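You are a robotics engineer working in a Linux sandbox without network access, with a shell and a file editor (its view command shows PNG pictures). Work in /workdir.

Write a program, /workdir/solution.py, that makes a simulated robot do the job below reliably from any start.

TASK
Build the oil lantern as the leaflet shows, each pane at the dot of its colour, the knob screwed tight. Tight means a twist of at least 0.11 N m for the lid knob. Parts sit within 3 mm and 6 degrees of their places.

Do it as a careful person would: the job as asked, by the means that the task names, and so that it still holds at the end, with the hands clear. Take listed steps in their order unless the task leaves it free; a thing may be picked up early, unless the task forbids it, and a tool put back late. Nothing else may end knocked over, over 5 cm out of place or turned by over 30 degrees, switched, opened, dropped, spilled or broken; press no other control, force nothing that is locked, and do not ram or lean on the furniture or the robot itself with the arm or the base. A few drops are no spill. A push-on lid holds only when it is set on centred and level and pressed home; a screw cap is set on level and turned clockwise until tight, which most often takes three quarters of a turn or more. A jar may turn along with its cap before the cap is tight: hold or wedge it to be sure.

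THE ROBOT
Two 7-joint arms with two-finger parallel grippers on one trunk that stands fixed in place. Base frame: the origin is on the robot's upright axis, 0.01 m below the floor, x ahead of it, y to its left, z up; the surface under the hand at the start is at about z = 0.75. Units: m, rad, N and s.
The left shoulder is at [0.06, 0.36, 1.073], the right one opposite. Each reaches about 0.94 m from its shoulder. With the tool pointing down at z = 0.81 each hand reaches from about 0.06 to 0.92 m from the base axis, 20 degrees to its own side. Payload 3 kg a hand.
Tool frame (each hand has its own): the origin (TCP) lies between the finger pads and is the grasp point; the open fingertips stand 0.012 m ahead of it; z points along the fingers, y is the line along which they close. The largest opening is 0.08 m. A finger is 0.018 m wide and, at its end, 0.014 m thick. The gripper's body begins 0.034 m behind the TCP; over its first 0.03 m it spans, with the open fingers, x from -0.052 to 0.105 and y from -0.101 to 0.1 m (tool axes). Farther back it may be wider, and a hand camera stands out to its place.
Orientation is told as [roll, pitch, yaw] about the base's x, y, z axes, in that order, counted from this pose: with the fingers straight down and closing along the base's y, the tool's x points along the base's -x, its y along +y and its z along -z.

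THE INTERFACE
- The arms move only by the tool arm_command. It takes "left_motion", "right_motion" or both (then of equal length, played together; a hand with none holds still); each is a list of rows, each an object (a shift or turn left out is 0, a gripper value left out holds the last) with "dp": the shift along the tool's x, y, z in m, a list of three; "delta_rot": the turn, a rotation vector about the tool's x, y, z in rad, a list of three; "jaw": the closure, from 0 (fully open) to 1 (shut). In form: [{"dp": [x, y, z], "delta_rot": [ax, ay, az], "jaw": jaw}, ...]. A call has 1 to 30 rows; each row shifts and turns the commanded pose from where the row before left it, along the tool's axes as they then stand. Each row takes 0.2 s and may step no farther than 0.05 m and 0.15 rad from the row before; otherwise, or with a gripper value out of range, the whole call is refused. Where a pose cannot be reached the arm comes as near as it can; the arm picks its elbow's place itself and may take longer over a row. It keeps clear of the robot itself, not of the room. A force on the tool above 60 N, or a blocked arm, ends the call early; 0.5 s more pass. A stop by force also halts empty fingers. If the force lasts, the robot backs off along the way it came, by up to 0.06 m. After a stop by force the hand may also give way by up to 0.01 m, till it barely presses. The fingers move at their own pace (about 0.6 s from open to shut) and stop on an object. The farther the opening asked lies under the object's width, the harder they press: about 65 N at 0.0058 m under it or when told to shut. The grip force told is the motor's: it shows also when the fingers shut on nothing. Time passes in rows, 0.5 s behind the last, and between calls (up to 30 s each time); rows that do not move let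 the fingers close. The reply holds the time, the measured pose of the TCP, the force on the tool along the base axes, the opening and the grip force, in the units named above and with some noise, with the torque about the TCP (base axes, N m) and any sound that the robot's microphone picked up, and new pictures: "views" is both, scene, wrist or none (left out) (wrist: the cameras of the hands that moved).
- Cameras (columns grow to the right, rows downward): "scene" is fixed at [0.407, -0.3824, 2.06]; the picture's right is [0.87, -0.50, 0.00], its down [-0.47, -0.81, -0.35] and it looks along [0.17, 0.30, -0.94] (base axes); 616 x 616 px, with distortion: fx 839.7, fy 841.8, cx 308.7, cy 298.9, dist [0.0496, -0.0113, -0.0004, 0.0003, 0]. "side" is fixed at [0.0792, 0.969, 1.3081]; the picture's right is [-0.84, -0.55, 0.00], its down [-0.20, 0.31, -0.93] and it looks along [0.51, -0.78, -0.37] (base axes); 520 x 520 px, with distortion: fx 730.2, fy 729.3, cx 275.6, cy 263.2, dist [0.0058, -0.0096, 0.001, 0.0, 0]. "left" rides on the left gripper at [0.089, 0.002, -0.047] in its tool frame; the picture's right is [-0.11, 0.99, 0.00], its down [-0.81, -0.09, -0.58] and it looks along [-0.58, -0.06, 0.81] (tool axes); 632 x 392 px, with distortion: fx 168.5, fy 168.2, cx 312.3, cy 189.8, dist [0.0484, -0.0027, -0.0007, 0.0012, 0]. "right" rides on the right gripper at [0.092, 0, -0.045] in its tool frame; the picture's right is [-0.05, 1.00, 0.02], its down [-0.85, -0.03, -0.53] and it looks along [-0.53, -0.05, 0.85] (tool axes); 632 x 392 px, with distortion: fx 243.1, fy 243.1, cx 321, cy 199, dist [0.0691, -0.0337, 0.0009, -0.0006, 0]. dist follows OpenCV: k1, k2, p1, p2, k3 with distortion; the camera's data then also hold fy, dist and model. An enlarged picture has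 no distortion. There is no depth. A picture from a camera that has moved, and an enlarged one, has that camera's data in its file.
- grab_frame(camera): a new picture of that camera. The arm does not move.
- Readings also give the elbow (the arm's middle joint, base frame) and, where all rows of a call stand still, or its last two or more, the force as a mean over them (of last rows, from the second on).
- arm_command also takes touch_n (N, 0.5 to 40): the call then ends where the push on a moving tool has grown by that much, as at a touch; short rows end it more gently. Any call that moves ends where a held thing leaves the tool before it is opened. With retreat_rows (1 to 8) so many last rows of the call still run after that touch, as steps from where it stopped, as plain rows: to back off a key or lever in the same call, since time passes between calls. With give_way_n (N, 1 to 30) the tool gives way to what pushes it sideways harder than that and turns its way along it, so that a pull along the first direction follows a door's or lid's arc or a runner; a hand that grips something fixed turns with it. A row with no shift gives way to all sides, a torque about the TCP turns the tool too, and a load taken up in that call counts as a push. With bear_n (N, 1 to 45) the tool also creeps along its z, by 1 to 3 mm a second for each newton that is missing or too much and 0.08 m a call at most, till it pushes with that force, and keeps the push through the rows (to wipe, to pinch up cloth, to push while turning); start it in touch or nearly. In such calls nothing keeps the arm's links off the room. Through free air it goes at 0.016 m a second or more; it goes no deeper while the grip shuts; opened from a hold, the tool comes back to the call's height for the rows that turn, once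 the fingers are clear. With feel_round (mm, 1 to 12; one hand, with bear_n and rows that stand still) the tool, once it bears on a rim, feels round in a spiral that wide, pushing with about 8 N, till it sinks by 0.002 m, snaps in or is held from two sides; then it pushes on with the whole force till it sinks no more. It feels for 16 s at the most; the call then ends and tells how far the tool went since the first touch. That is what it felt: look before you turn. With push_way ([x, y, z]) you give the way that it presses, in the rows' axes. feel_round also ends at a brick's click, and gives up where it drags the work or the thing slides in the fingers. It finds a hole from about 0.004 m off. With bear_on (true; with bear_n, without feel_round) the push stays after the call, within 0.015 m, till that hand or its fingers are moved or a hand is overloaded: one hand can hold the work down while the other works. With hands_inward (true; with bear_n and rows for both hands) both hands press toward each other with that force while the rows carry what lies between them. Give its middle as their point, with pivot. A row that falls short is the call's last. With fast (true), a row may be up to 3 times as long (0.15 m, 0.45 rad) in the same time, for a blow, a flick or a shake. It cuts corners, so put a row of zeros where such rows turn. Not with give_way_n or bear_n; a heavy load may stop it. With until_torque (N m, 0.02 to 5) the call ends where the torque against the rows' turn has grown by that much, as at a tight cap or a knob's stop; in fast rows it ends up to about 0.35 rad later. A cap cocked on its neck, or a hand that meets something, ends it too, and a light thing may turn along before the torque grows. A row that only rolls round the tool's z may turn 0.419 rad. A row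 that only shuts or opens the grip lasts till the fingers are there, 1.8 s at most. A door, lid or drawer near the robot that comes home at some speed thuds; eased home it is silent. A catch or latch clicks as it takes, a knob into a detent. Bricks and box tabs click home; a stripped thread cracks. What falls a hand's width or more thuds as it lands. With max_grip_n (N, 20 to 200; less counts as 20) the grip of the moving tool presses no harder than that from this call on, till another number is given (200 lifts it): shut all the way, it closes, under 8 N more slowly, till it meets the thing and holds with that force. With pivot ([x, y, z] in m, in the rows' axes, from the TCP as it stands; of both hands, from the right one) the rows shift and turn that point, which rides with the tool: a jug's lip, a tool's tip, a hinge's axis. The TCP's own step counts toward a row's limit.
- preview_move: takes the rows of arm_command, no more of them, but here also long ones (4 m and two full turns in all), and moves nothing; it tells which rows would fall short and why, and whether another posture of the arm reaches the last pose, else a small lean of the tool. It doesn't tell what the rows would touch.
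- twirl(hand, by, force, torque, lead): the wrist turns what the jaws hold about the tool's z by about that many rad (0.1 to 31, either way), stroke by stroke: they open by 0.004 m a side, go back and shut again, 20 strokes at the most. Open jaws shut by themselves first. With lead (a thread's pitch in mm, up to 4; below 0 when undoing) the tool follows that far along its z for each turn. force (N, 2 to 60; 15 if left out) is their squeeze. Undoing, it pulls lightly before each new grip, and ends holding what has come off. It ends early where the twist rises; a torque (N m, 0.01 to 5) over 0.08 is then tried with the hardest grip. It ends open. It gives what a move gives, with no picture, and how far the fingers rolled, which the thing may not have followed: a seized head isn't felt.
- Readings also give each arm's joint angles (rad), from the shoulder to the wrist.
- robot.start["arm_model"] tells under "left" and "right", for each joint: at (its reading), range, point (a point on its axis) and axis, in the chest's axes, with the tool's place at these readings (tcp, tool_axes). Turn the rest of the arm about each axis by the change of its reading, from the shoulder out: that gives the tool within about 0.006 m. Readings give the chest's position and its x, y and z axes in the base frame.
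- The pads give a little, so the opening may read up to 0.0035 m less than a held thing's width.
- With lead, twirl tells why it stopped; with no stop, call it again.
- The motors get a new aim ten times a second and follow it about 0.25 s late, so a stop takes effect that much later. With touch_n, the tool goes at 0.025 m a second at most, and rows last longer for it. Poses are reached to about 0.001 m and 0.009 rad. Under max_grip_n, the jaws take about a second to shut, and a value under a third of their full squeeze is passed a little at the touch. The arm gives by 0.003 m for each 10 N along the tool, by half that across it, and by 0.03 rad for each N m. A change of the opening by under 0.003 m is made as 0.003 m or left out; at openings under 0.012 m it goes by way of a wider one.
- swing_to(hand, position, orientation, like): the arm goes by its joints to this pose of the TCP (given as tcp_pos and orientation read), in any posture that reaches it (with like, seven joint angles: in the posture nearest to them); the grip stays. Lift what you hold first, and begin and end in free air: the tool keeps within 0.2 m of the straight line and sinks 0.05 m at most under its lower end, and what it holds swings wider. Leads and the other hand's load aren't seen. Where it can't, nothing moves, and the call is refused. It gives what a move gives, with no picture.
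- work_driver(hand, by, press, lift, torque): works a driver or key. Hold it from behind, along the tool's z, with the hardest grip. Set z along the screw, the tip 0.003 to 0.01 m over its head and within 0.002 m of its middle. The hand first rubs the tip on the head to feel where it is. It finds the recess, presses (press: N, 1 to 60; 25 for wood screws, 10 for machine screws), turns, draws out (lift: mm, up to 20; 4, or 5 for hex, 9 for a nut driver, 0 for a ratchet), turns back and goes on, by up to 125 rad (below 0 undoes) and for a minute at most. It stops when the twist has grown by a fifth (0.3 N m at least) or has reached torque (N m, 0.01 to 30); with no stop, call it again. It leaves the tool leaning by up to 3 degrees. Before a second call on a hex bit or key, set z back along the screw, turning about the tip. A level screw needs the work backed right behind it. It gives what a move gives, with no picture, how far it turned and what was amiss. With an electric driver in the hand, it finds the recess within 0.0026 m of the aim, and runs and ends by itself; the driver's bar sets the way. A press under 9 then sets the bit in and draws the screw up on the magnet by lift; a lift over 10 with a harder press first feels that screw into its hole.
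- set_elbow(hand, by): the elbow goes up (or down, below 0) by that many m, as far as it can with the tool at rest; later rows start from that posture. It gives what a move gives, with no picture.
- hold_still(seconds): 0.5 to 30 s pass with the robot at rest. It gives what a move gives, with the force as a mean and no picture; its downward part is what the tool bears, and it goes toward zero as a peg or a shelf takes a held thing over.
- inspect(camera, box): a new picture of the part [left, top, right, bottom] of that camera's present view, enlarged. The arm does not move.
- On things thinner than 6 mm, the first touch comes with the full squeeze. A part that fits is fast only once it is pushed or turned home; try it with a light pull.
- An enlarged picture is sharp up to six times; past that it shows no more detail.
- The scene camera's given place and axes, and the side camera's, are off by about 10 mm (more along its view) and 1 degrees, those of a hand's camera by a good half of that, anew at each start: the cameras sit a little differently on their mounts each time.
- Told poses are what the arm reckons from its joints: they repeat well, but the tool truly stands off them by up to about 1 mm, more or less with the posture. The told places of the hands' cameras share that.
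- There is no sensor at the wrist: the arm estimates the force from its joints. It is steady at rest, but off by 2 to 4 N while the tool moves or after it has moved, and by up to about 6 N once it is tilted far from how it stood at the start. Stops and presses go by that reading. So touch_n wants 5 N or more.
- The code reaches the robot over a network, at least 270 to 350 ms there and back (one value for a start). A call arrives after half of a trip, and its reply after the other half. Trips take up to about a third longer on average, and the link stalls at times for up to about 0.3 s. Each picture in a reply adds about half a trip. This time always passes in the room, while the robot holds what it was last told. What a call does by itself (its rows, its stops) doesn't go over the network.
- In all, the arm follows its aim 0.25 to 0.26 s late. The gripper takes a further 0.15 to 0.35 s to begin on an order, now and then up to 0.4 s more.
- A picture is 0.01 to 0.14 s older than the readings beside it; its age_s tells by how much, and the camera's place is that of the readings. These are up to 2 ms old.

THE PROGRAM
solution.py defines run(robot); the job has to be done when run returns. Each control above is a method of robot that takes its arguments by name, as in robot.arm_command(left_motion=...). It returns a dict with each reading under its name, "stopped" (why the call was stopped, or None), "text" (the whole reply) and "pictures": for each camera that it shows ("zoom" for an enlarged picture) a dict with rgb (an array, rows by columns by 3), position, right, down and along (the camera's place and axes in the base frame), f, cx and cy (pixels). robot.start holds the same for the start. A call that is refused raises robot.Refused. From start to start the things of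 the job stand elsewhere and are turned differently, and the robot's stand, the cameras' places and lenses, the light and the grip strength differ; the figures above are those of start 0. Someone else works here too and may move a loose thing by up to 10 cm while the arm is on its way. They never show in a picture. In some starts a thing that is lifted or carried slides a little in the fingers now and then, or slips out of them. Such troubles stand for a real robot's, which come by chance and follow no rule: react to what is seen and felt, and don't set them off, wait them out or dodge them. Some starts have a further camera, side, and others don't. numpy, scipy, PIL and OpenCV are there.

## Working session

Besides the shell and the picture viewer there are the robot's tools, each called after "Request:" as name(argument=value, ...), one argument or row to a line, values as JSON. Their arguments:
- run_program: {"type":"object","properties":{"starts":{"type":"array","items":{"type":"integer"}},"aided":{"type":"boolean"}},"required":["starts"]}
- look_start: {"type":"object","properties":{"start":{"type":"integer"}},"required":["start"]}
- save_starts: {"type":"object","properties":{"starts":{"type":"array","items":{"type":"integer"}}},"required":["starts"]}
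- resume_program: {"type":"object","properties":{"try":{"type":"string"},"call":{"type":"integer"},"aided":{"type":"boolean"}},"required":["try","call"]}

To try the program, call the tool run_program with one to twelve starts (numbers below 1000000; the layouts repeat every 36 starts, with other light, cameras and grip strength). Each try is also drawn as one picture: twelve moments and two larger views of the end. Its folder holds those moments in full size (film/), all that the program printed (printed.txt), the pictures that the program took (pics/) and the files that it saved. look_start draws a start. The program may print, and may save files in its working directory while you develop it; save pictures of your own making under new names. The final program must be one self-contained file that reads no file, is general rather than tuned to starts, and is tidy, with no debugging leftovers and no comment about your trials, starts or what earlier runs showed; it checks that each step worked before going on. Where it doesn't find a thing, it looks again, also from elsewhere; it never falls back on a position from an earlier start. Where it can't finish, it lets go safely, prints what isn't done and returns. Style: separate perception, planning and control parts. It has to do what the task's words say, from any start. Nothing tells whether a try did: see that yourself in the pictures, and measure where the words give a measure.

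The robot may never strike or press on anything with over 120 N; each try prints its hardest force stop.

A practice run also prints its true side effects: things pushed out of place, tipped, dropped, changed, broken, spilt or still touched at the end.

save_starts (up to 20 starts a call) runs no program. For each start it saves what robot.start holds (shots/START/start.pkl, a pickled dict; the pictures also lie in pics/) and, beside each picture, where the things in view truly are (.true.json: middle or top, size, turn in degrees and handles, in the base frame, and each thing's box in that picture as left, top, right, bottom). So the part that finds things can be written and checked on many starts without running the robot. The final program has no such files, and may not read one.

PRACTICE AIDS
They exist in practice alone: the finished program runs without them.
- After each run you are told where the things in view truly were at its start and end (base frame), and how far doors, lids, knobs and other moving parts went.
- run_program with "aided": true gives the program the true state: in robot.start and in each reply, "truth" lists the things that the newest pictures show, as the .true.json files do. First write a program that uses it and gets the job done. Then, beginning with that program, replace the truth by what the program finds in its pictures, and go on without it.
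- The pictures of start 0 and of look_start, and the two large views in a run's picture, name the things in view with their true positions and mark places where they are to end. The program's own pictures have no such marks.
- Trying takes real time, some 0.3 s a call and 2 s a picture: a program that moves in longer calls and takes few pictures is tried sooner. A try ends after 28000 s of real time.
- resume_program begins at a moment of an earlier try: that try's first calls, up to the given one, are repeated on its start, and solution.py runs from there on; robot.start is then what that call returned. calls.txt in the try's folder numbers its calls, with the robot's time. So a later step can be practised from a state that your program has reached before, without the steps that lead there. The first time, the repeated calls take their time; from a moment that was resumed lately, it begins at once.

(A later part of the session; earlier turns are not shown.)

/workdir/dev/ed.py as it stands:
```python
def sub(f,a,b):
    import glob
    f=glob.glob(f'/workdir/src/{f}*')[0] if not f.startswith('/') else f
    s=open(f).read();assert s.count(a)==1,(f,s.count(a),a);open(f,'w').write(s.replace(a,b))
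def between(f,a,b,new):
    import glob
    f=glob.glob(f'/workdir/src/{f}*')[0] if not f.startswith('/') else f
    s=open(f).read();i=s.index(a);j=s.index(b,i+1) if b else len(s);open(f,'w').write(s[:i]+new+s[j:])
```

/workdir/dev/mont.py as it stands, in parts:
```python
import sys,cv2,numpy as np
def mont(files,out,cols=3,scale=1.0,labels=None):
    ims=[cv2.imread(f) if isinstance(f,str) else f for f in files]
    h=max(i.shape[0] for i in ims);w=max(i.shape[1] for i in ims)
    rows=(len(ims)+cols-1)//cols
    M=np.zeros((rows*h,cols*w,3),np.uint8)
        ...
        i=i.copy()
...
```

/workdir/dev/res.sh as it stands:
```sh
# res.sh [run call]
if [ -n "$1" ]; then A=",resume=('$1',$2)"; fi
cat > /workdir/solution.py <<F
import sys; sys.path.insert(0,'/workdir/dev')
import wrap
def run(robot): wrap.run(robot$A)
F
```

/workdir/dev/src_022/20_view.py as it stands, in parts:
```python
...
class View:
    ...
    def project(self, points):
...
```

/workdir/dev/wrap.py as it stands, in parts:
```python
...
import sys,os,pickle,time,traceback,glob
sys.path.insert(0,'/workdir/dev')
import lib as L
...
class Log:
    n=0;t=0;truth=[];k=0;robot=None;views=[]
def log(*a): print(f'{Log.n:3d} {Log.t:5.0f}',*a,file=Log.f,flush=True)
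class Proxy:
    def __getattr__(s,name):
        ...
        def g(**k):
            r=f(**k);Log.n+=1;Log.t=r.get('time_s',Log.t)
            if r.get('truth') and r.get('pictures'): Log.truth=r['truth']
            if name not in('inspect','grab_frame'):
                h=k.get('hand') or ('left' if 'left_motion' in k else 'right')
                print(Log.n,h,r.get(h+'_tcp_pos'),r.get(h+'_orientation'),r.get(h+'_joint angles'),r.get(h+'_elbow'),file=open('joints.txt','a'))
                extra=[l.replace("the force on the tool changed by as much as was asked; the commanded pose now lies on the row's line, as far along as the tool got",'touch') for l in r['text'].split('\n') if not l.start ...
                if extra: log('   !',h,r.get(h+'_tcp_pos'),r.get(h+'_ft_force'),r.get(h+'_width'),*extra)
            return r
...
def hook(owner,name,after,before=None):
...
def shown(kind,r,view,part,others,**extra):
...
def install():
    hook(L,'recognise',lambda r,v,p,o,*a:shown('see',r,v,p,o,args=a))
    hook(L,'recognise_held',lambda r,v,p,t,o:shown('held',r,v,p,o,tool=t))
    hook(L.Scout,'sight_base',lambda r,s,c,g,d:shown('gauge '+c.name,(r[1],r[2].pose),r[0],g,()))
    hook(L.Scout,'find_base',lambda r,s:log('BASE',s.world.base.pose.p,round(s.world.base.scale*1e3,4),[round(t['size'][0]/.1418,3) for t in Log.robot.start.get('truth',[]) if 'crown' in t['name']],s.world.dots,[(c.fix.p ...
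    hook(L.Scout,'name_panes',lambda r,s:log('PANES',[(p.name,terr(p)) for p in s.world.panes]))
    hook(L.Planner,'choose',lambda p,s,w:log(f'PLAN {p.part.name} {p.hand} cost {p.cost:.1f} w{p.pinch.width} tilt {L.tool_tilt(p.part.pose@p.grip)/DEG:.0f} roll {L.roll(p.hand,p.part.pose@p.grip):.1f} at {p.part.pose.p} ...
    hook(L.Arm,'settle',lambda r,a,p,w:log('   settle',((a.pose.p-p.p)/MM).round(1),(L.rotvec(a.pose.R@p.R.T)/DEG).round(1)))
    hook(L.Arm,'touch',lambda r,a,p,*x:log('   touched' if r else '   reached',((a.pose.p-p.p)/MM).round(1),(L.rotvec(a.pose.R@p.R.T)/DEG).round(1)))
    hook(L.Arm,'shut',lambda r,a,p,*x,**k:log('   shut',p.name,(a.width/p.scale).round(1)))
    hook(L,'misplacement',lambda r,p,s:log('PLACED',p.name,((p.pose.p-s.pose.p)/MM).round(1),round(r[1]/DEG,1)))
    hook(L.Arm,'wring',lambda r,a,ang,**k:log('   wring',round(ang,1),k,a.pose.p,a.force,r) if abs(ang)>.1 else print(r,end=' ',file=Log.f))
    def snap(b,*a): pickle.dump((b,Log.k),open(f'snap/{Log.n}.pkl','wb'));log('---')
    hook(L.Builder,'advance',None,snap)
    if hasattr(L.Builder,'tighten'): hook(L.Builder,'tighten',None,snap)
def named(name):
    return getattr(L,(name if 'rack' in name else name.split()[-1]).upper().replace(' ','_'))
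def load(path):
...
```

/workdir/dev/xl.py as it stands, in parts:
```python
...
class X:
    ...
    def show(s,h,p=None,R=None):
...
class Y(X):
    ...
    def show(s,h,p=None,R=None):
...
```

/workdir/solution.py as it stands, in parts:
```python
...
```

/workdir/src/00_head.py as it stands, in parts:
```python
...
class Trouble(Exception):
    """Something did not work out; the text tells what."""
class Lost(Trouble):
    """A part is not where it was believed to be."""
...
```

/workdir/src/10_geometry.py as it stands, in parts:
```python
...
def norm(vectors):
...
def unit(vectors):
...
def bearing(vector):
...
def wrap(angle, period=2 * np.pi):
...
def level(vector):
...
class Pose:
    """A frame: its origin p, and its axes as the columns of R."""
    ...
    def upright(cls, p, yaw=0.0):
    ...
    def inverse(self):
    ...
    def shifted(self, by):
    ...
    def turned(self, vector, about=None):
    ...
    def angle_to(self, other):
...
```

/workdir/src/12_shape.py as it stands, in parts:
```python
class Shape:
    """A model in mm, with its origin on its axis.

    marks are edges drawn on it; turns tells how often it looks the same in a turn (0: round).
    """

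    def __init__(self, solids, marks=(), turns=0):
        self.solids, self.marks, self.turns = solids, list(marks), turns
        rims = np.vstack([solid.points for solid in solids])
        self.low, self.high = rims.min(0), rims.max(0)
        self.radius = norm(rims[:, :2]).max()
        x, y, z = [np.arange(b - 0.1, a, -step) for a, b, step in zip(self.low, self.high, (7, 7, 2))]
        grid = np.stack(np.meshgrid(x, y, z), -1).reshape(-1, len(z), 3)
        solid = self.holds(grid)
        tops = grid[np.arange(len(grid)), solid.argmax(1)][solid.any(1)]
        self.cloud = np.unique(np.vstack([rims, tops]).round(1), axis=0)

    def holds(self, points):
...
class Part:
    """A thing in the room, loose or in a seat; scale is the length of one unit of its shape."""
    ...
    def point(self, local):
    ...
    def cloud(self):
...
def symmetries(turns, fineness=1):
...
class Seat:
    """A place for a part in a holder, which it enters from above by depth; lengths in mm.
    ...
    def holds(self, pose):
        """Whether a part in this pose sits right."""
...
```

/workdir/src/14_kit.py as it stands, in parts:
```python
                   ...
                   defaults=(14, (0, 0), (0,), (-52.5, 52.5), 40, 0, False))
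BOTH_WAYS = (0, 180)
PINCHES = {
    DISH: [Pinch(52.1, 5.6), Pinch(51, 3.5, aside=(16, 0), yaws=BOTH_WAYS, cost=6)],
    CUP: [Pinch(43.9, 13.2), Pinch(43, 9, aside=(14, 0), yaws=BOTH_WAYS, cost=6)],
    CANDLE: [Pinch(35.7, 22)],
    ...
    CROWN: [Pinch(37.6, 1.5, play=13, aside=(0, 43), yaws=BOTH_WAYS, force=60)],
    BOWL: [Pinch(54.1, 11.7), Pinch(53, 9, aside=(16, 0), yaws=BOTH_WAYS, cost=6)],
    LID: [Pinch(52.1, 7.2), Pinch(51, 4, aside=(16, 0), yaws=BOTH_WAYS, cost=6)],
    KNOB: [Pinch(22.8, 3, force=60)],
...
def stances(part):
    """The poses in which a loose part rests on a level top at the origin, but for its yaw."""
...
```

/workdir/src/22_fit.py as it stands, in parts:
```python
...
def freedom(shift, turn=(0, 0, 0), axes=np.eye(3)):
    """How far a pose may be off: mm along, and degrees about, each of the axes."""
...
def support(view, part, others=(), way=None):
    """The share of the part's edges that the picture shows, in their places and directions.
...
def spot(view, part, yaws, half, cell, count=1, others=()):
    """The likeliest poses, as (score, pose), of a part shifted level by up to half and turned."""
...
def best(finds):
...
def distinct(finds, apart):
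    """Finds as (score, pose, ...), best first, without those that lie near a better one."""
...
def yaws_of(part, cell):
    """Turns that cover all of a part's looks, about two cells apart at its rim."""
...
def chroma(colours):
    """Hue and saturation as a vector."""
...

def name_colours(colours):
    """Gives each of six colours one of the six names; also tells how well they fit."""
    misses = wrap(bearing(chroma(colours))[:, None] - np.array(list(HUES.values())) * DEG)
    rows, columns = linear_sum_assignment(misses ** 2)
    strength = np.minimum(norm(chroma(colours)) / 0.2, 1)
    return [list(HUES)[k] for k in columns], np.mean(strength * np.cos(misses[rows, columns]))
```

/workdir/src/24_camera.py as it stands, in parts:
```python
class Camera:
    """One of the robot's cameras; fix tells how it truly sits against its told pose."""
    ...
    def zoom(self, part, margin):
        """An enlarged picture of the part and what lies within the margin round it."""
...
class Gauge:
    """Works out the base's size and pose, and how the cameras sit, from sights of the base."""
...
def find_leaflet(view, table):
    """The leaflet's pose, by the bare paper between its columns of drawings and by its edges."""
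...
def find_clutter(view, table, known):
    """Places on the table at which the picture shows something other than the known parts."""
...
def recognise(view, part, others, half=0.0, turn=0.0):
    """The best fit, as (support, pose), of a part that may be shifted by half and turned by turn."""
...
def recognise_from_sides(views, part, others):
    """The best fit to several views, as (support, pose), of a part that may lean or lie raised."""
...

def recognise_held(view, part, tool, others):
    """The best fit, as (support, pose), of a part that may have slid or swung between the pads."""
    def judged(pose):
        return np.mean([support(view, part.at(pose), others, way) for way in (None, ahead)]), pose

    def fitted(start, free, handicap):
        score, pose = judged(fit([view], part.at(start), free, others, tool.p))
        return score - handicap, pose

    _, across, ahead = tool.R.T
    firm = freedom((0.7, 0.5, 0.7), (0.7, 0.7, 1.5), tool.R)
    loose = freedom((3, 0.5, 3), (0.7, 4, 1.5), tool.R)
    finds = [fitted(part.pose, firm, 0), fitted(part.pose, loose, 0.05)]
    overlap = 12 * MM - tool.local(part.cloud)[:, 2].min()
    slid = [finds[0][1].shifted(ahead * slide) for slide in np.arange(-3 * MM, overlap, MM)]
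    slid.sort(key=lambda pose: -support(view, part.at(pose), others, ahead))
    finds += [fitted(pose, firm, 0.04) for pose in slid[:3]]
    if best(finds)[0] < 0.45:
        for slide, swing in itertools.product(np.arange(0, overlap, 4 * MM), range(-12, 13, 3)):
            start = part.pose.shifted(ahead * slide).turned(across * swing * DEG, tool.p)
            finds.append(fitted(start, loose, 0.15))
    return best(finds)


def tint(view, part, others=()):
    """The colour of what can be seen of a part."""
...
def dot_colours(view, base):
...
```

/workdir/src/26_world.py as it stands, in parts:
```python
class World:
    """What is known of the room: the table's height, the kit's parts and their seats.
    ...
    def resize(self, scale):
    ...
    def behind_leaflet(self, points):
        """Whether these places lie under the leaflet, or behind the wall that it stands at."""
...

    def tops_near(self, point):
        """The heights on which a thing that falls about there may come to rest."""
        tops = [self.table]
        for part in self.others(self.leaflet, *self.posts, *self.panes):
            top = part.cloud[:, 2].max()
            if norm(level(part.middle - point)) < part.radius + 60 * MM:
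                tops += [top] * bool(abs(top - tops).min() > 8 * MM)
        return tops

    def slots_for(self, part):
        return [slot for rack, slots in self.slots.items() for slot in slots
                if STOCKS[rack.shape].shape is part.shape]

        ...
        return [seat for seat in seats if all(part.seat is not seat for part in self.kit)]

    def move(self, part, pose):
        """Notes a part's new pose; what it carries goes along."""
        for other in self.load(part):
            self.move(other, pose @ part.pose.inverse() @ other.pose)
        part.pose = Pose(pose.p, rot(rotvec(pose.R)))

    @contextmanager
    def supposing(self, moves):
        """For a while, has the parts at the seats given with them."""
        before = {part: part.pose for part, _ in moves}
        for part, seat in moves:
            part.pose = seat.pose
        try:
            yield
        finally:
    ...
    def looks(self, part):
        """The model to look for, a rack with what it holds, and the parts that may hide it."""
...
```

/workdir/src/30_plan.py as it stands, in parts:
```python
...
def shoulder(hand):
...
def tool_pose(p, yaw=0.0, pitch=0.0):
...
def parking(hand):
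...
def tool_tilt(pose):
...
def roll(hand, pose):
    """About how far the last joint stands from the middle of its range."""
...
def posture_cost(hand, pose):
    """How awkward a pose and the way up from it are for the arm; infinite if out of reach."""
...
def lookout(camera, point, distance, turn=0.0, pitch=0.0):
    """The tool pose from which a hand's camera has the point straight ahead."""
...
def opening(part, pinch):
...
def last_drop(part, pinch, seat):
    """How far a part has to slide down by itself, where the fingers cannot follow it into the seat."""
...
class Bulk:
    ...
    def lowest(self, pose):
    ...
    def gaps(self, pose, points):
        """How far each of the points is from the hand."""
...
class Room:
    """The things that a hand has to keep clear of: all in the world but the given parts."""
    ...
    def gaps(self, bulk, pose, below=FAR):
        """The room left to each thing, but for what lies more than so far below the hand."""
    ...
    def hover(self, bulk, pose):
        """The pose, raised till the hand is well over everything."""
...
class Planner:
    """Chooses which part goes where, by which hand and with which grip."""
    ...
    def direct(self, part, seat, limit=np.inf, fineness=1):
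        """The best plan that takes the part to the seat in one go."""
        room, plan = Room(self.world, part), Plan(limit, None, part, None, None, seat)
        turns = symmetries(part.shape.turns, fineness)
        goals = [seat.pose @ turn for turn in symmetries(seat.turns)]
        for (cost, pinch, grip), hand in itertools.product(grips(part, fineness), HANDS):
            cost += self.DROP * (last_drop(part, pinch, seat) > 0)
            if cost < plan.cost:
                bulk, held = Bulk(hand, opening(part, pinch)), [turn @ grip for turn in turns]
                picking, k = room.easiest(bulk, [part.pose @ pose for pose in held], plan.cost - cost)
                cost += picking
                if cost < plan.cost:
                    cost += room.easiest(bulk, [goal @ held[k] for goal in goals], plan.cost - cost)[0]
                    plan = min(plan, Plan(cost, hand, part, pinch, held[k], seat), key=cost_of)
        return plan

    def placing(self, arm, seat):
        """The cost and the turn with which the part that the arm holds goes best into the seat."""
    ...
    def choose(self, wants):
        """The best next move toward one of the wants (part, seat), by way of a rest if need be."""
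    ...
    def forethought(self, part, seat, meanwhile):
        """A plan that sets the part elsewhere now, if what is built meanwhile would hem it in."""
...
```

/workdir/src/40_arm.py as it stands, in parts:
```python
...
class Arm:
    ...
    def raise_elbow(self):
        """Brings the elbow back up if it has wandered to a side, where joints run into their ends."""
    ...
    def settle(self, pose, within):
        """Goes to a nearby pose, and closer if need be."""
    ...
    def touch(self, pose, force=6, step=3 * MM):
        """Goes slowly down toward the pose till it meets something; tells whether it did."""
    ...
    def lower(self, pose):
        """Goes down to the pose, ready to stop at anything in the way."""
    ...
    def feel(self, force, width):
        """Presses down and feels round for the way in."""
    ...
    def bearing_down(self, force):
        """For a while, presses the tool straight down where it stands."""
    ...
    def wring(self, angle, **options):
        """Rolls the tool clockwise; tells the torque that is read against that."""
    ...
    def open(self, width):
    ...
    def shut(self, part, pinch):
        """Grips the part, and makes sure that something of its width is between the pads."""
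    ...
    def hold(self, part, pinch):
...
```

```bash
cd /workdir && cat > src/50_scout.py <<'EOF'

# ---------------------------------------------------------------------------
# Job
# ---------------------------------------------------------------------------

SURE = 0.45
WORK_AREA = np.array([0.65, 0, 0]), np.array([0.36, 0.62])
# Ways for a hand to look at a point: the camera's distance, and the turn and pitch of the hand.
GAUGING = [(0.38, 0, 0), (0.27, 0.9, -0.3), (0.24, 1.4, 0.1), (0.24, 2.1, 0.5), (0.24, 2.9, 0.6),
           (0.29, 0, -0.4), (0.24, -2.9, 0.6), (0.24, -2.1, 0.5), (0.24, -1.4, 0.1), (0.27, -0.9, -0.3)]
FROM_SIDES = [(0.29, 1.3, 0.15), (0.29, 0, 0.1), (0.29, -1.3, 0.15)]
FROM_ABOVE = (0.38, 0, 0.3)
SEARCHING = [(0.5, 0.38), (0.76, 0.38), (0.74, 0.1), (0.5, 0.1)]


class Body:
    """The robot as a whole: moves one hand at a time through the room."""

    def __init__(self, robot, world):
        self.world, self.scene = world, Camera(robot, "scene")
        self.arms = {hand: Arm(robot, hand) for hand in HANDS}

    def nearest(self, point):
        return min(self.arms.values(), key=lambda arm: norm(point - shoulder(arm.hand)))

    def carry(self, arm, goal, width=None):
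        route = Room(self.world, arm.held).route(arm.bulk(width), arm.aim, goal)
        arm.move(*route, width=width)
        arm.raise_elbow()

    def park(self, but=None):
        for arm in self.arms.values():
            if arm is not but and norm(arm.aim.p - parking(arm.hand).p) > 20 * MM:
                self.carry(arm, parking(arm.hand))

    def go(self, arm, goal, width=None):
        self.park(but=arm)
        self.carry(arm, goal, width)

    def go_over(self, arm, pose, width=None):
        self.go(arm, Room(self.world, arm.held).hover(arm.bulk(width), pose), width)

    def look_at(self, arm, point, distance, turn, pitch):
        """Points a hand's camera at the point, from nearer the shoulder if need be; False if it can't."""
        bulk, room = arm.bulk(FULL_OPENING), Room(self.world)
        homeward = unit(np.cross(UP, shoulder(arm.hand) - point))
        for lean, farther in ((0, 0), (0.05, 0.04), (0.2, 0.02), (0.35, 0.05), (0.5, 0.08)):
            pose = lookout(arm.camera, point, distance + farther, turn, pitch).turned(homeward * lean, point)
            if (posture_cost(arm.hand, pose) < 6 and room.gaps(bulk, pose).min() > 40 * MM
                    and bulk.lowest(pose) > self.world.table + SAFE_HEIGHT):
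                self.go(arm, pose, FULL_OPENING)
                return True
        return False


class Scout:
    """Finds the parts and keeps track of them."""

    def __init__(self, body, world):
        self.body, self.world = body, world
        self.ruled_out = {part: [] for part in world.kit}

    def frames(self):
        """Whole pictures of the work area, first from the scene camera, then from the hands."""
        self.body.park()
        yield self.body.scene, self.body.scene.frame(), WORK_AREA
        for arm, (x, y) in itertools.product(self.body.arms.values(), SEARCHING):
            middle = np.array([x, y * HANDS[arm.hand], 0])
            if self.body.look_at(arm, middle + UP * self.world.table, *FROM_ABOVE):
                yield arm.camera, arm.camera.frame(), (middle, 0.22)

    def sight_base(self, camera, guess, doubt):
        """A view of the base, its support there, and the base as it appears in it."""
        view = camera.zoom(guess, doubt + 5 * MM)
        sight = guess.middle - view.pose.p
        finds = [spot(view, guess.at(guess.pose.shifted(sight * share)), np.arange(-4, 5, 2) * DEG,
                      doubt, 2 * MM)[0] for share in np.linspace(-1, 1, 7) * doubt / 0.4]
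        seen = guess.at(best(finds)[1])
        free = freedom((3, 3, norm(sight) * 30), (1, 1, 2), view.pose.R)
        for reach in (4 * MM, 1.5 * MM):
            seen.pose = fit([view], seen, free, reach=reach)
        return view, support(view, seen), seen

    def first_sight(self):
        world = self.world
        for camera, frame, (middle, half) in self.frames():
            if not camera.arm:
                world.leaflet.pose = find_leaflet(frame, world.table)
            guesses = [Part("base", BASE, Pose(middle + UP * world.table), scale * MM)
                       for scale in (0.94, 0.98, 1.02, 1.06, 1.1)]
            _, pose, guess = best([(*spot(frame, guess, yaws_of(guess, 3 * MM), half, 3 * MM)[0], guess)
                                   for guess in guesses])
            view, score, seen = self.sight_base(camera, guess.at(pose), 15 * MM)
            if score > SURE:
                return guess.at(pose), (camera, view, seen)
        raise Trouble("the base is not to be seen")

    def find_base(self):
        """Finds the base, its size and the colours of its dots, and gauges the cameras on it."""
        world, colours = self.world, []
        guess, sight = self.first_sight()
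        gauge = Gauge(guess)

        def take_in(camera, view, seen):
            base = gauge.add(camera, view, seen)
            world.found(world.base, base.pose)
            world.table, view.white = base.pose.p[2], camera.white
            world.resize(base.scale)
            colours.append(dot_colours(view, seen))

        take_in(*sight)
        for arm in self.body.arms.values():
            before = len(colours)
            for way in GAUGING:
                if self.body.look_at(arm, world.base.middle, *way):
                    doubt = (40 if len(colours) < before + 2 else 12) * MM
                    view, score, seen = self.sight_base(arm.camera, world.base, doubt)
                    if score > SURE:
                        take_in(arm.camera, view, seen)
            if len(colours) < before + 4:
                raise Trouble(f"the {arm.hand} camera does not show the base well enough")
        world.dots = np.median(colours, axis=0)

    def survey(self):
        """Checks where the loose things are, and seeks those that are missing."""
        world = self.world
        for camera, frame, area in self.frames():
            if not camera.arm:
                world.leaflet.pose = find_leaflet(frame, world.table)
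                for part in world.others(world.leaflet):
                    if not part.seat and not world.load(part) and not self.sees(camera, part, 8 * MM):
                        world.missing.append(part)
            for part in [part for part in world.kit if part in world.missing]:
                self.seek(camera, frame, area, part)
            if not world.missing:
                return
        self.ruled_out[world.missing[0]].clear()
        raise Trouble(f"the {world.missing[0].name} is not to be seen")

    def seek(self, camera, frame, area, part):
        """Takes a closer look at the places in a whole picture that look most like the part."""
        world = self.world
        model, others = world.looks(part)
        model.pose = Pose.upright(area[0] + UP * world.table, part.pose.yaw) @ stances(part)[0]
        cell = np.clip(model.radius / 25, 1.6 * MM, 2.5 * MM)
        taken = level(np.vstack([other.cloud for other in others if other is not world.leaflet]
                                + self.ruled_out[part]))
        room = 0.8 * min(model.shape.high[:2]) * part.scale
        places = [model.at(pose) for _, pose in spot(frame, model, yaws_of(model, 1.5 * cell), area[1], cell, 20)]
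        places = [place for place in places
                  if norm(taken - level(place.middle)).min() > room and not world.behind_leaflet(place.middle)]
        finds = [(SURE if part.shape.turns else 0.6, None)]
        for place in places[:5]:
            view = camera.zoom(place, 20 * MM)
            score, pose = recognise(view, place, others, 6 * MM, 20 * DEG)
            finds.append((score, self.by_dots(view, pose) if part is world.base else pose))
            if score > 0.72:
                break
        if best(finds)[1]:
            world.found(part, best(finds)[1])

    def by_dots(self, view, pose):
        """Of the six ways round that the base may stand in this pose, the one that its dots show."""
        def agreement(pose):
            return np.sum(chroma(dot_colours(view, self.world.base.at(pose))) * chroma(self.world.dots))

        return max((pose @ turn for turn in symmetries(6)), key=agreement)

    def map_clutter(self):
        """Notes where things stand that do not belong to the kit."""
        world, body = self.world, self.body
        body.park()
        views = [body.scene.frame()]
        for arm in body.arms.values():
            if body.look_at(arm, np.array([0.62, 0.52 * HANDS[arm.hand], world.table]), *FROM_ABOVE):
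                views.append(arm.camera.frame())
        world.clutter = np.vstack([find_clutter(view, world.table, world.others()) for view in views])

    def name_panes(self):
        """Tells the panes' colours, from above and from a few sides."""
        world, rack = self.world, self.world.pane_rack

        def tints(camera):
            view = camera.zoom(world.looks(rack)[0], 10 * MM)
            return [tint(view, pane, world.others(pane)) for pane in world.panes]

        arm, colours = self.body.nearest(rack.pose.p), []
        for turn in (-0.9, -0.3, 0.3, 0.9):
            if self.body.look_at(arm, rack.middle, 0.33, turn, -0.15):
                if self.sees(arm.camera, rack, 40 * MM, 5 * DEG):
                    colours.append(tints(arm.camera))
        if len(colours) < 2:
            raise Lost(rack)
        for pane, colour in zip(world.panes, name_colours(np.median(colours, axis=0))):
            pane.name = f"{colour} pane"

    def sees(self, camera, part, half=0.0, turn=0.0):
        """Whether the part is about where it is believed to be; a hand's camera notes where exactly."""
        model, others = self.world.looks(part)
        score, pose = recognise(camera.zoom(model, half + 5 * MM), model, others, half, turn)
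        if score > SURE and camera.arm:
            self.world.move(part, pose)
        return score > SURE

    def locate(self, camera, part, half=0.0, turn=0.0):
        """Measures where a part is, after the thing that it stands in."""
        root = part.root
        if not (self.sees(camera, root, 8 * MM, 15 * DEG) or self.sees(camera, root, 25 * MM, 20 * DEG)):
            raise Lost(root)
        if part is not root and not self.sees(camera, part, half, turn):
            raise Lost(part)

    def check_grip(self, arm):
        """Measures how the held part sits in the hand."""
        part = arm.held
        part.pose = part.pose.shifted(arm.pose.R[:, 2] * part.extent / 4)
        view = arm.camera.zoom(part, 8 * MM + part.extent / 3)
        part.pose = arm.pose @ arm.grip.inverse()
        score, pose = recognise_held(view, part, arm.pose, self.world.others(part))
        if score > 0.3:
            part.pose, arm.grip = pose, pose.inverse() @ arm.pose

    def find_again(self, part, seats):
        """Finds a part that was moved or has slipped: near its last place, or else anywhere."""
        if not self.look_round(part, seats):
            self.ruled_out[part].append(part.middle)
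            self.world.missing.append(part)
            self.survey()
            if part.lies:
                self.look_round(part, seats)

    def look_round(self, part, seats):
        """Seeks the part round its last place, from several sides: in one of the seats, or loose."""
        world, part.seat = self.world, None
        model, others = world.looks(part)
        place = level(part.middle)
        loose = [model.at(Pose.upright(place + UP * top, part.pose.yaw) @ stances(part)[0])
                 for top in world.tops_near(part)]
        arm = self.body.nearest(place)
        views = [arm.camera.zoom(loose[0], 0.11) for way in FROM_SIDES
                 if self.body.look_at(arm, loose[0].middle, *way)]
        if not views:
            return False
        for seat in world.free(seats):
            if norm(level(seat.pose.p) - place) < 25 * MM:
                root = seat.holder.root
                world.move(root, fit(views, world.looks(root)[0], freedom((2, 2, 1), (0, 0, 2)),
                                     world.looks(root)[1], reach=4 * MM))
                model.pose = min((seat.pose @ turn for turn in symmetries(seat.turns, 3)), key=part.pose.angle_to)
                model.seat = seat
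                score, pose = recognise_from_sides(views, model, others)
                if score > SURE and seat.holds(pose):
                    world.found(part, pose, seat)
                    return True
        score, pose = best([(0, None)] + [find for start in loose for find in search(views, start, others, 0.12)])
        if score > SURE:
            world.found(part, self.by_dots(views[0], pose) if part is world.base else pose)
        return score > SURE
EOF
cat > src/60_job.py <<'EOF'


class Builder:
    """Takes the leaflet's steps in their order."""

    TRIES = 7
    # The knob: a stroke's angle, the twist that counts as tight, and the push of each stroke.
    STROKE, TWIST = 4.6, 0.17
    RUNNING, TESTING = [15] * 7, [24, 30, 38, 45]

    def __init__(self, robot):
        self.world = World()
        self.body, self.planner = Body(robot, self.world), Planner(self.world)
        self.scout = Scout(self.body, self.world)
        self.steps, self.lost, self.tight = [], None, False

    def build(self):
        for action in (self.scout.find_base, self.scout.map_clutter, self.scout.name_panes):
            self.persist(action)
        self.steps = self.read_steps()
        self.persist(self.make_room)
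        self.assemble()

    def assemble(self):
        for _ in range(3 * len(self.world.kit)):
            if self.tight:
                return self.body.park()
            self.persist(self.advance)
        raise Trouble("the work does not get on")

    def read_steps(self):
        """For each step, its parts with the seats that each may take."""
        world, base = self.world, self.world.base
        sockets = [Seat(base, socket, TENON, bearing(socket), 3) for socket in SOCKETS]
        sockets.sort(key=lambda seat: -seat.pose.p[0])
        sides = {f"{colour} pane": Seat(base, (a + b) / 2, POST_HEIGHT + 12, bearing(b - a), 2)
                 for colour, a, b in zip(name_colours(world.dots), SOCKETS, np.roll(SOCKETS, -1, 0))}
        return [{world.dish: [Seat(base, UP * RECESS_FLOOR, BASE_TOP - RECESS_FLOOR)]},
                {world.cup: [Seat(world.dish, UP * 3, 12)]},
                {world.candle: [Seat(world.cup, UP * 2.8, 19.6)]},
                {post: sockets for post in world.posts},
                {pane: [sides[pane.name]] for pane in world.panes},
                {world.crown: [Seat(base, UP * (BASE_TOP + POST_HEIGHT), 12.4, turns=6)]},
                {world.bowl: [Seat(world.crown, UP * -0.4, 10.5)]},
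                {world.lid: [Seat(world.bowl, UP * 15.8, 5.8)]},
                {world.knob: [Seat(world.lid, UP * 28, 4.6)]}]

    def undone(self):
        """Step by step, the parts that are not yet in place, each with a free seat."""
        steps = [[(part, self.world.free(seats)[0]) for part, seats in step.items() if part.seat not in seats]
                 for step in self.steps]
        return [wants for wants in steps if wants]

    def persist(self, action):
        for tries_left in reversed(range(self.TRIES)):
            try:
                self.recover()
                return action()
            except Trouble as trouble:
                if not tries_left:
                    raise
                if isinstance(trouble, Lost):
                    self.lost = trouble.part

    def recover(self):
        """Puts down what a hand still holds, and finds what is lost or missing."""
        for arm in self.body.arms.values():
            if arm.held:
                self.put_down(arm)
        if self.lost:
            part, self.lost = self.lost, None
            seats = sum((step.get(part, []) for step in self.steps), self.world.slots_for(part))
            self.scout.find_again(part, seats)
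        if self.world.missing and self.world.dots is not None:
            self.scout.survey()

    @contextmanager
    def attempt(self, pose):
        """Notes the tool pose as one to avoid, should something go wrong there."""
        try:
            yield
        except Trouble:
            self.world.mishaps.append(pose)
            raise

    def make_room(self):
        """Moves the parts away from the base that the growing lantern would hem in."""
        moves = [(part, seats[k % len(seats)]) for step in self.steps
                 for k, (part, seats) in enumerate(step.items())]
        for k, (part, seat) in enumerate(moves):
            if not part.seat and k > 2:
                plan = self.planner.forethought(part, seat, moves[:k])
                if plan.hand:
                    self.bring([(part, plan.seat)])

    def advance(self):
        """Takes the next step; a part that has fallen over first goes back into its rack."""
        if not self.undone():
            return self.tighten()
        wants = []
        for part, seat in self.undone()[0]:
            seats = self.world.free(self.world.slots_for(part)) if part.lies else [seat]
            wants += [(part, seat) for seat in seats]
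        self.bring(wants)

    def bring(self, wants):
        """Brings one of the parts to its seat, or nearer to it."""
        for _ in range(4):
            plan = self.planner.choose(wants)
            arm, part, believed = self.body.arms[plan.hand], plan.part, plan.part.pose
            with self.attempt(believed @ plan.grip):
                self.body.go_over(arm, believed @ plan.grip, opening(part, plan.pinch))
                self.scout.locate(arm.camera, part, 5 * MM, np.pi)
                if part.shape is LID:
                    plan = plan._replace(grip=Pose(R=part.pose.R.T @ believed.R) @ plan.grip)
                elif part.pose.angle_to(believed) > 5 * DEG:
                    believed = Pose()
                if norm(part.pose.p - believed.p) < 3 * MM:
                    self.take(arm, plan)
            if arm.held:
                return self.put(arm, plan.seat)
            wants = [want for want in wants if want[0] is part]
        raise Trouble(f"the {part.name} cannot be measured")

    def take(self, arm, plan):
        part = plan.part
        tips = arm.bulk().lowest(part.pose @ plan.grip)
        arm.lower((part.pose @ plan.grip).shifted(UP * (part.cloud[:, 2].max() - tips + 6 * MM)))
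        if not self.scout.sees(arm.camera, part, 4 * MM, 5 * DEG):
            raise Lost(part)
        goal = part.pose @ plan.grip
        arm.settle(Pose(level(goal.p) + UP * arm.aim.p[2], goal.R), MM)
        if part.lies:
            arm.touch(goal.shifted(-3 * MM * UP))
        else:
            arm.lower(goal)
        arm.hold(part, plan.pinch)
        depth, part.seat = part.seat.depth if part.seat else 0, None
        arm.move(arm.aim.shifted(UP * (depth + 10) * part.scale), step=8 * MM)

    def put(self, arm, seat):
        """Sets the held part into the seat, lets go, and looks whether it sits right."""
        part = arm.held
        cost, turn = self.planner.placing(arm, seat)
        if cost == np.inf:
            raise Trouble(f"the {part.name} cannot be set in as it is held")
        with self.attempt(seat.pose @ turn @ arm.grip):
            self.insert(arm, seat, turn)
            arm.open(opening(part, arm.pinch))
            part.pose, part.seat = seat.pose @ turn, seat if seat.holder.shape else None
            arm.move(arm.aim.shifted(UP * 35 * MM), step=12 * MM)
            self.scout.locate(arm.camera, part)
            if part.seat and not seat.holds(part.pose):
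                raise Lost(part)

    def insert(self, arm, seat, turn):
        """Lowers the part into the seat; where it stands on the rim, aims anew, then feels round."""
        def goal(height):
            return (seat.pose @ turn @ arm.grip).shifted(UP * height)

        def look(*search):
            if seat.holder.shape:
                self.scout.locate(arm.camera, seat.holder, *search)
            self.scout.check_grip(arm)

        mouth, end = seat.depth * arm.held.scale, last_drop(arm.held, arm.pinch, seat)
        home = end + (min(0.55 * mouth, 4 * MM) or 4 * MM)
        self.body.go_over(arm, goal(mouth + 35 * MM))
        look(5 * MM, np.pi)
        arm.lower(goal(mouth + 15 * MM))
        for push in (0, 0, 8, 12, 25):
            look()
            arm.settle(goal(mouth + 12 * MM), 0.7 * MM)
            arm.touch(goal(end - 3 * MM))
            if push and arm.pose.p[2] > goal(home).p[2]:
                arm.feel(push, 2.5 * MM)
            if arm.pose.p[2] < goal(home).p[2]:
                return
            arm.move(Pose(level(arm.aim.p) + UP * max(goal(mouth + 15 * MM).p[2], arm.aim.p[2] + 10 * MM),
                          arm.aim.R), step=8 * MM)
        raise Trouble(f"the {arm.held.name} does not go in")

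    def put_down(self, arm):
        rests = self.planner.rests(arm.held)
        if not rests:
            raise Trouble(f"there is no room for the {arm.held.name}")
        self.put(arm, min(rests, key=lambda rest: self.planner.placing(arm, rest)[0]))

    def tighten(self):
        """Screws the knob down. Pressing on it keeps the lid from turning along."""
        knob, pinch = self.world.knob, PINCHES[KNOB][0]
        arm = self.body.nearest(knob.pose.p)
        width = opening(knob, pinch)

        def start():
            pose = tool_pose(knob.point(UP * (pinch.tips + 1)) + 12 * MM * UP)
            return pose.turned(UP * (self.STROKE / 2 - roll(arm.hand, pose)))

        def twist(**options):
            return np.mean([arm.wring(0.06, **options) for _ in range(20)])

        self.body.go_over(arm, start(), width)
        self.scout.locate(arm.camera, self.world.lid, 5 * MM, np.pi)
        arm.wring(self.STROKE / 2)
        idle, tight = twist(), False
        for press in self.RUNNING + self.TESTING:
            arm.wring(roll(arm.hand, arm.aim) - self.STROKE / 2)
            self.scout.sees(arm.camera, self.world.lid, 4 * MM, np.pi)
            self.scout.sees(arm.camera, knob, 2 * MM)
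            arm.lower(start())
            arm.shut(knob, pinch)
            with arm.bearing_down(press):
                arm.wring(self.STROKE / 2 if press in self.TESTING else self.STROKE, bear_n=press)
                tight = press in self.TESTING and twist(bear_n=press) - idle > self.TWIST
            arm.open(width)
            if tight:
                break
        arm.move(arm.aim.shifted(UP * 35 * MM), step=12 * MM)
        if not tight:
            raise Trouble("the knob does not get tight")
        self.scout.locate(arm.camera, self.world.lid, 4 * MM, np.pi)
        self.tight = True

    def give_up(self, reason):
        """Sets down what is held, takes the hands away, and tells what is left to do."""
        for arm in self.body.arms.values():
            with suppress(Trouble):
                if arm.held:
                    self.put_down(arm)
            with suppress(Trouble):
                if arm.held:
                    arm.touch(arm.aim.shifted(UP * (self.world.table - arm.aim.p[2])))
                    arm.open(opening(arm.held, arm.pinch))
        with suppress(Trouble):
            self.body.park()
        left = [f"setting in the {part.name}" for wants in self.undone() for part, _ in wants]
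        left += [] if self.tight else ["tightening the knob"]
        print(f"Stopped: {reason}. Not done: {', '.join(left) if self.steps else 'all of the job'}.")


def run(robot):
    builder = Builder(robot)
    try:
        builder.build()
    except Exception as reason:
        builder.give_up(reason)
EOF
cat > /tmp/e.py <<'EOF'
import sys; sys.path.insert(0,'/workdir/dev')
from ed import *
between('22','def name_colours(',None,'''def name_colours(colours):
    """Gives each of six colours one of the six names."""
    misses = wrap(bearing(chroma(colours))[:, None] - np.array(list(HUES.values())) * DEG)
    return [list(HUES)[k] for k in linear_sum_assignment(misses ** 2)[1]]
''')
sub('24','def recognise_held(','''def search(views, part, others, half):
    """Fits, as (support, pose), at the likeliest places for a loose part within half of its own."""
    cell = np.clip(part.radius / 25, 1.2 * MM, 2.5 * MM)
    finds = [find for view in views for find in spot(view, part, yaws_of(part, cell), half, cell, 3)]
    starts = [part.at(pose) for _, pose in distinct(finds, 6 * MM)[:5]]
    finds = [recognise_from_sides(views, start, others) for start in starts]
    if finds and part.shape is POST:
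        # Which end is which, and which face is up, shows only in a close fit.
        post = part.at(best(finds)[1])
        ends = post.pose, post.pose.turned(np.pi * post.pose.R[:, 0], post.middle)
        finds = [recognise_from_sides(views, part.at(end @ turn), others)
                 for end in ends for turn in symmetries(12)[:4]]
    return finds


def recognise_held(''')
between('26','    def tops_near(','    def slots_for','''    def tops_near(self, part):
        """The heights on which the part may come to rest, if it falls about where it is."""
        tops = [self.table]
        for other in self.others(part, self.leaflet, *self.posts, *self.panes):
            top = other.cloud[:, 2].max()
            if norm(level(other.middle - part.middle)) < other.radius + 60 * MM:
                if abs(top - np.array(tops)).min() > 8 * MM:
                    tops.append(top)
        return tops

''')
sub('26','''    @contextmanager''','''    def found(self, part, pose, seat=None):
        self.move(part, pose)
        part.seat = seat
        self.missing = [other for other in self.missing if other is not part]

    @contextmanager''')
W='/workdir/dev/wrap.py'
sub(W,"""    hook(L,'misplacement',lambda r,p,s:log('PLACED',p.name,((p.pose.p-s.pose.p)/MM).round(1),round(r[1]/DEG,1)))""",
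"""    def putting(b,a,s): Log.part=a.held
    hook(L.Builder,'put',lambda r,b,a,s:log('PLACED',Log.part.name,((Log.part.pose.p-s.pose.p)/MM).round(1),s.holder.name),putting)
    hook(L.Builder,'give_up',None,lambda b,r:log('SAY give up',traceback.format_exc() if not isinstance(r,L.Trouble) else r))
    def sides(r,vs,p,o):
        Log.sides.append((r,vs,p,o))
    def rounded(r,s,p,seats):
        if Log.sides:
            r_,vs,q,o=max(Log.sides,key=lambda x:x[0][0])
            for v in vs: shown('side',r_,v,q,o)
        log('ROUND',p.name,r,bool(p.seat),p.pose.p,round(p.pose.lean/DEG),[round(float(x[0][0]),2) for x in Log.sides],f'{Log.dt:.0f}s');Log.sides.clear()
    hook(L,'recognise_from_sides',sides);hook(L.Scout,'look_round',rounded)
    def clut(r,v,t,k):
        Log.k+=1;im=v.rgb[...,::-1].copy()
        for u in v.project(r): cv2.circle(im,tuple(int(a) for a in u),1,(255,0,255),-1)
        cv2.imwrite(f'ov/{Log.k}.jpg',im);log(f'  #{Log.k} clutter',len(r))
    hook(L,'find_clutter',clut)""")
sub(W,"views=[]","views=[];sides=[]")
sub(W,"""    if hasattr(L.Builder,'tighten'): hook(L.Builder,'tighten',None,snap)
""","")
sub(W,"hook(L.Builder,'advance',None,snap)","hook(L.Builder,'recover',None,snap);hook(L.Builder,'advance',None)")
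sub(W,"s.world.dots,","L.name_colours(s.world.dots),")
sub(W,"if extra: log(","if name=='set_elbow': log('   elbow',r.get(h+'_elbow'))\n                elif extra: log(")
EOF
python3 /tmp/e.py; cat > dev/plansim.py <<'EOF'
from lib import *
import wrap as W
def fresh(d):
    F=sorted(glob.glob(d+'/snap/*'),key=lambda f:int(f.split('/')[-1][:-4]))
    for f in F:
        o,_=W.load(f)
        if o.steps: break
    else: return None
    b=Builder.__new__(Builder);w=b.world=World();b.planner=Planner(w);w.resize(o.world.base.scale);w.missing=[];w.table=o.world.table;w.leaflet.pose=o.world.leaflet.pose;w.clutter=o.world.clutter
    for p,q in zip(w.kit,o.world.kit): p.pose,p.name=q.pose,q.name
    w.dots=o.world.dots
    if isinstance(w.dots,list): w.dots=np.array([cv2.cvtColor(np.uint8([[[HUES[n]//2,255,255]]]),cv2.COLOR_HSV2RGB)[0,0] for n in w.dots],float)
    b.steps=b.read_steps();b.o=[]
    def bring(wants):
        p=b.planner.choose(wants);tl=tool_tilt(p.part.pose@p.grip)/DEG
        b.o.append(f"{p.part.name[:3]}:{p.hand[0].upper()}{p.cost:.0f}"+(f'/{tl:.0f}' if tl>9 else '')+('e' if p.pinch.edgewise else '*' if p.pinch.cost else '')+('>'+p.seat.holder.name[-4:] if p.seat.holder.root is not w.base else ''))
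        p.part.pose=p.seat.pose;p.part.seat=p.seat if p.seat.holder.shape else None
    b.bring=bring
    return b
if __name__=='__main__':
  for d in sorted(sum((glob.glob(f'/workdir/runs/{a}') for a in sys.argv[1:]),[])):
    b=fresh(d);t=time.time()
    if not b: continue
    try:
      b.make_room()
      while b.undone() and len(b.o)<30: b.advance()
    except Trouble as e: b.o.append(str(e))
    print(d[14:],*[x for x in b.o if len(x)>6 or x[-1]>'2'],round(time.time()-t))
EOF
cd dev; python3 plansim.py '022_start[1235]' 018_start0 & python3 plansim.py '022_start[689]' '022_start1?'; wait
```

```text
018_start0 yel:R3 pur:R3 blu:R14/23e>rack blu:R3 red:R18/38e>rack gre:R23/15e>rack gre:R15/45* 5
022_start1 ora:R5/15* 3
022_start2 3
022_start3 cup:R2/15 can:L2/15 3
022_start5 3
022_start10 2
022_start11 yel:R3 blu:L3 gre:R4 pur:R5/15 lid:L2/15 4
022_start6 dis:L16/22* 25
022_start8 pur:R3 blu:L3* gre:L5* 3
022_start9 2
```

```bash
cd /workdir && cat > /tmp/e.py <<'EOF'
import sys; sys.path.insert(0,'/workdir/dev')
from ed import *
sub('14','''BOTH_WAYS = (0, 180)
''','''BOTH_WAYS = (0, 180)
OFF_CENTRE = dict(aside=(16, 0), yaws=BOTH_WAYS, cost=6, edgewise=True)
''')
sub('14','Pinch(51, 3.5, aside=(16, 0), yaws=BOTH_WAYS, cost=6)','Pinch(51, 3, **OFF_CENTRE)')
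sub('14','Pinch(43, 9, aside=(14, 0), yaws=BOTH_WAYS, cost=6)','Pinch(43, 9, **OFF_CENTRE)')
sub('14','Pinch(53, 9, aside=(16, 0), yaws=BOTH_WAYS, cost=6)','Pinch(53, 9, **OFF_CENTRE)')
sub('14','Pinch(51, 4, aside=(16, 0), yaws=BOTH_WAYS, cost=6)','Pinch(51, 3, **OFF_CENTRE)')
sub('12','''        self.radius = norm(rims[:, :2]).max()
''','''        self.radius = norm(rims[:, :2]).max()
        self.round = all(isinstance(solid, Lathe) for solid in solids)
''')
sub('12','in a turn (0: round).','in a turn (0: always).')
sub('30','symmetries(part.shape.turns, fineness)','symmetries(0 if part.shape.round else part.shape.turns, fineness)')
between('60','                if part.shape is LID:','                    self.take(','''                if norm(part.pose.p - believed.p) < 4 * MM and part.pose.angle_to(believed) < 5 * DEG:
''')
between('60','        for action in (self.scout.find_base','        self.assemble()','''        scout = self.scout
        for action in (scout.survey, scout.map_clutter, scout.name_panes, self.lay_out_steps, self.make_room):
            self.persist(action)
''')
sub('60','''    def read_steps(self):
        """For each step, its parts with the seats that each may take."""''','''    def lay_out_steps(self):
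        """Lists for each step its parts, with the seats that each may take."""''')
between('60','        return [{world.dish:','    def undone(','''        self.steps = [
            {world.dish: [Seat(base, UP * RECESS_FLOOR, BASE_TOP - RECESS_FLOOR)]},
            {world.cup: [Seat(world.dish, UP * 3, 12)]},
            {world.candle: [Seat(world.cup, UP * 2.8, 19.6)]},
            {post: sockets for post in world.posts},
            {pane: [sides[pane.name]] for pane in world.panes},
            {world.crown: [Seat(base, UP * (BASE_TOP + POST_HEIGHT), 12.4, turns=6)]},
            {world.bowl: [Seat(world.crown, UP * -0.4, 10.5)]},
            {world.lid: [Seat(world.bowl, UP * 15.8, 5.8)]},
            {world.knob: [Seat(world.lid, UP * 28, 4.6)]}]

''')
sub('60','''        if self.world.missing and self.world.dots is not None:
            self.scout.survey()''','''        self.scout.survey()''')
sub('50','''        """Checks where the loose things are, and seeks those that are missing."""
        world = self.world
''','''        """Seeks the things that are missing, after a check on where the other loose ones are."""
        world = self.world
        if not world.missing:
            return
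        if world.dots is None:
            self.find_base()
''')
sub('/workdir/dev/plansim.py','b.steps=b.read_steps()','b.lay_out_steps()')
EOF
python3 /tmp/e.py; cd dev; python3 plansim.py '022_start6'; python3 -m pyflakes --version; cd ..; cat src/*.py > /tmp/s.py; python3 -c "import ast;ast.parse(open('/tmp/s.py').read())"; sh dev/res.sh
```

```text
022_start6 dis:L36/22e 25
python3.13: No module named pyflakes
```

Request:
run_program(
  starts=[5,11],
  aided=true,
)

```text
start 5: the program ran to its end; ended at 1238 s after 636 calls; force stops 0; side effects: none; picture: runs/028_start5/film.png
truly, at the start (base frame, m): grooved post middle [0.619, -0.127, 0.793], turned 141.0 degrees; grooved post middle [0.615, -0.178, 0.793], turned -93.0 degrees; grooved post middle [0.668, -0.131, 0.793], turned 31.0 degrees; grooved post middle [0.664, -0.181, 0.793], turned -108.0 degrees; grooved post middle [0.717, -0.134, 0.793], turned 27.0 degrees; grooved post middle [0.713, -0.185, 0.793], turned -62.0 degrees; red pane middle [0.54, 0.189, 0.777], turned 103.0 degrees; orange pane middle [0.642, 0.213, 0.777], turned 103.0 degrees; yellow pane middle [0.608, 0.205, 0.777], turned -77.0 degrees; green pane middle [0.711, 0.23, 0.777], turned 103.0 degrees; blue pane middle [0.574, 0.197, 0.777], turned -77.0 degrees; purple pane middle [0.677, 0.221, 0.777], turned 103.0 degrees; drip dish middle [0.801, -0.293, 0.739], turned 56.0 degrees; candle cup middle [0.762, 0.258, 0.743], turned 166.0 degrees; votive candle middle [0.707, 0.375, 0.748], turned 167.0 degrees; lantern crown middle [0.558, -0.302, 0.736], turned 128.0 degrees
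truly, at the end (base frame, m): grooved post middle [0.7, 0.106, 0.79], turned 164.0 degrees; grooved post middle [0.715, 0.047, 0.79], turned -17.0 degrees; grooved post middle [0.613, 0.021, 0.79], turned 104.0 degrees; grooved post middle [0.642, 0.123, 0.79], turned -16.0 degrees; grooved post middle [0.598, 0.081, 0.79], turned 164.0 degrees; grooved post middle [0.671, 0.005, 0.79], turned -76.0 degrees; red pane middle [0.605, 0.051, 0.789], turned 104.0 degrees; orange pane middle [0.642, 0.014, 0.789], turned 164.0 degrees; yellow pane middle [0.692, 0.026, 0.789], turned -136.0 degrees; green pane middle [0.708, 0.077, 0.789], turned 104.0 degrees; blue pane middle [0.67, 0.114, 0.789], turned -16.0 degrees; purple pane middle [0.62, 0.102, 0.789], turned 44.0 degrees; drip dish middle [0.657, 0.064, 0.75], turned -155.0 degrees; candle cup middle [0.657, 0.064, 0.758], turned -60.0 degrees; votive candle middle [0.657, 0.065, 0.767], turned -134.0 degrees; lantern crown middle [0.656, 0.064, 0.837], turned 165.0 degrees

start 11: the program ran to its end; ended at 147 s after 64 calls; force stops 0; side effects: none; picture: runs/028_start11/film.png
truly, at the start (base frame, m): grooved post middle [0.708, 0.334, 0.803], turned 99.0 degrees; grooved post middle [0.71, 0.284, 0.803], turned -94.0 degrees; grooved post middle [0.757, 0.335, 0.803], turned -55.0 degrees; grooved post middle [0.758, 0.285, 0.803], turned -149.0 degrees; grooved post middle [0.805, 0.336, 0.803], turned -120.0 degrees; grooved post middle [0.806, 0.286, 0.803], turned -37.0 degrees; red pane middle [0.621, -0.037, 0.787], turned -122.0 degrees; orange pane middle [0.591, -0.018, 0.787], turned 58.0 degrees; yellow pane middle [0.68, -0.074, 0.787], turned 58.0 degrees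; green pane middle [0.709, -0.093, 0.787], turned 57.0 degrees; blue pane middle [0.65, -0.056, 0.787], turned 58.0 degrees; purple pane middle [0.738, -0.112, 0.787], turned 58.0 degrees; drip dish middle [0.799, -0.322, 0.749], turned 68.0 degrees; candle cup middle [0.478, 0.116, 0.753], turned -7.0 degrees; votive candle middle [0.487, -0.007, 0.758], turned -98.0 degrees; lantern crown middle [0.526, -0.19, 0.746], turned -11.0 degrees
truly, at the end (base frame, m): grooved post middle [0.708, 0.334, 0.803], turned 99.0 degrees; grooved post middle [0.71, 0.284, 0.803], turned -94.0 degrees; grooved post middle [0.757, 0.335, 0.803], turned -55.0 degrees; grooved post middle [0.758, 0.285, 0.803], turned -149.0 degrees; grooved post middle [0.805, 0.336, 0.803], turned -120.0 degrees; grooved post middle [0.806, 0.286, 0.803], turned -37.0 degrees; red pane middle [0.621, -0.037, 0.787], turned -122.0 degrees; orange pane middle [0.591, -0.018, 0.787], turned 58.0 degrees; yellow pane middle [0.68, -0.074, 0.787], turned 58.0 degrees; green pane middle [0.709, -0.093, 0.787], turned 57.0 degrees; blue pane middle [0.65, -0.056, 0.787], turned 58.0 degrees; purple pane middle [0.738, -0.112, 0.787], turned 58.0 degrees; drip dish middle [0.799, -0.322, 0.749], turned 68.0 degrees; candle cup middle [0.478, 0.116, 0.753], turned -7.0 degrees; votive candle middle [0.487, -0.007, 0.758], turned -98.0 degrees; lantern crown middle [0.526, -0.19, 0.746], turned -11.0 degrees
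```

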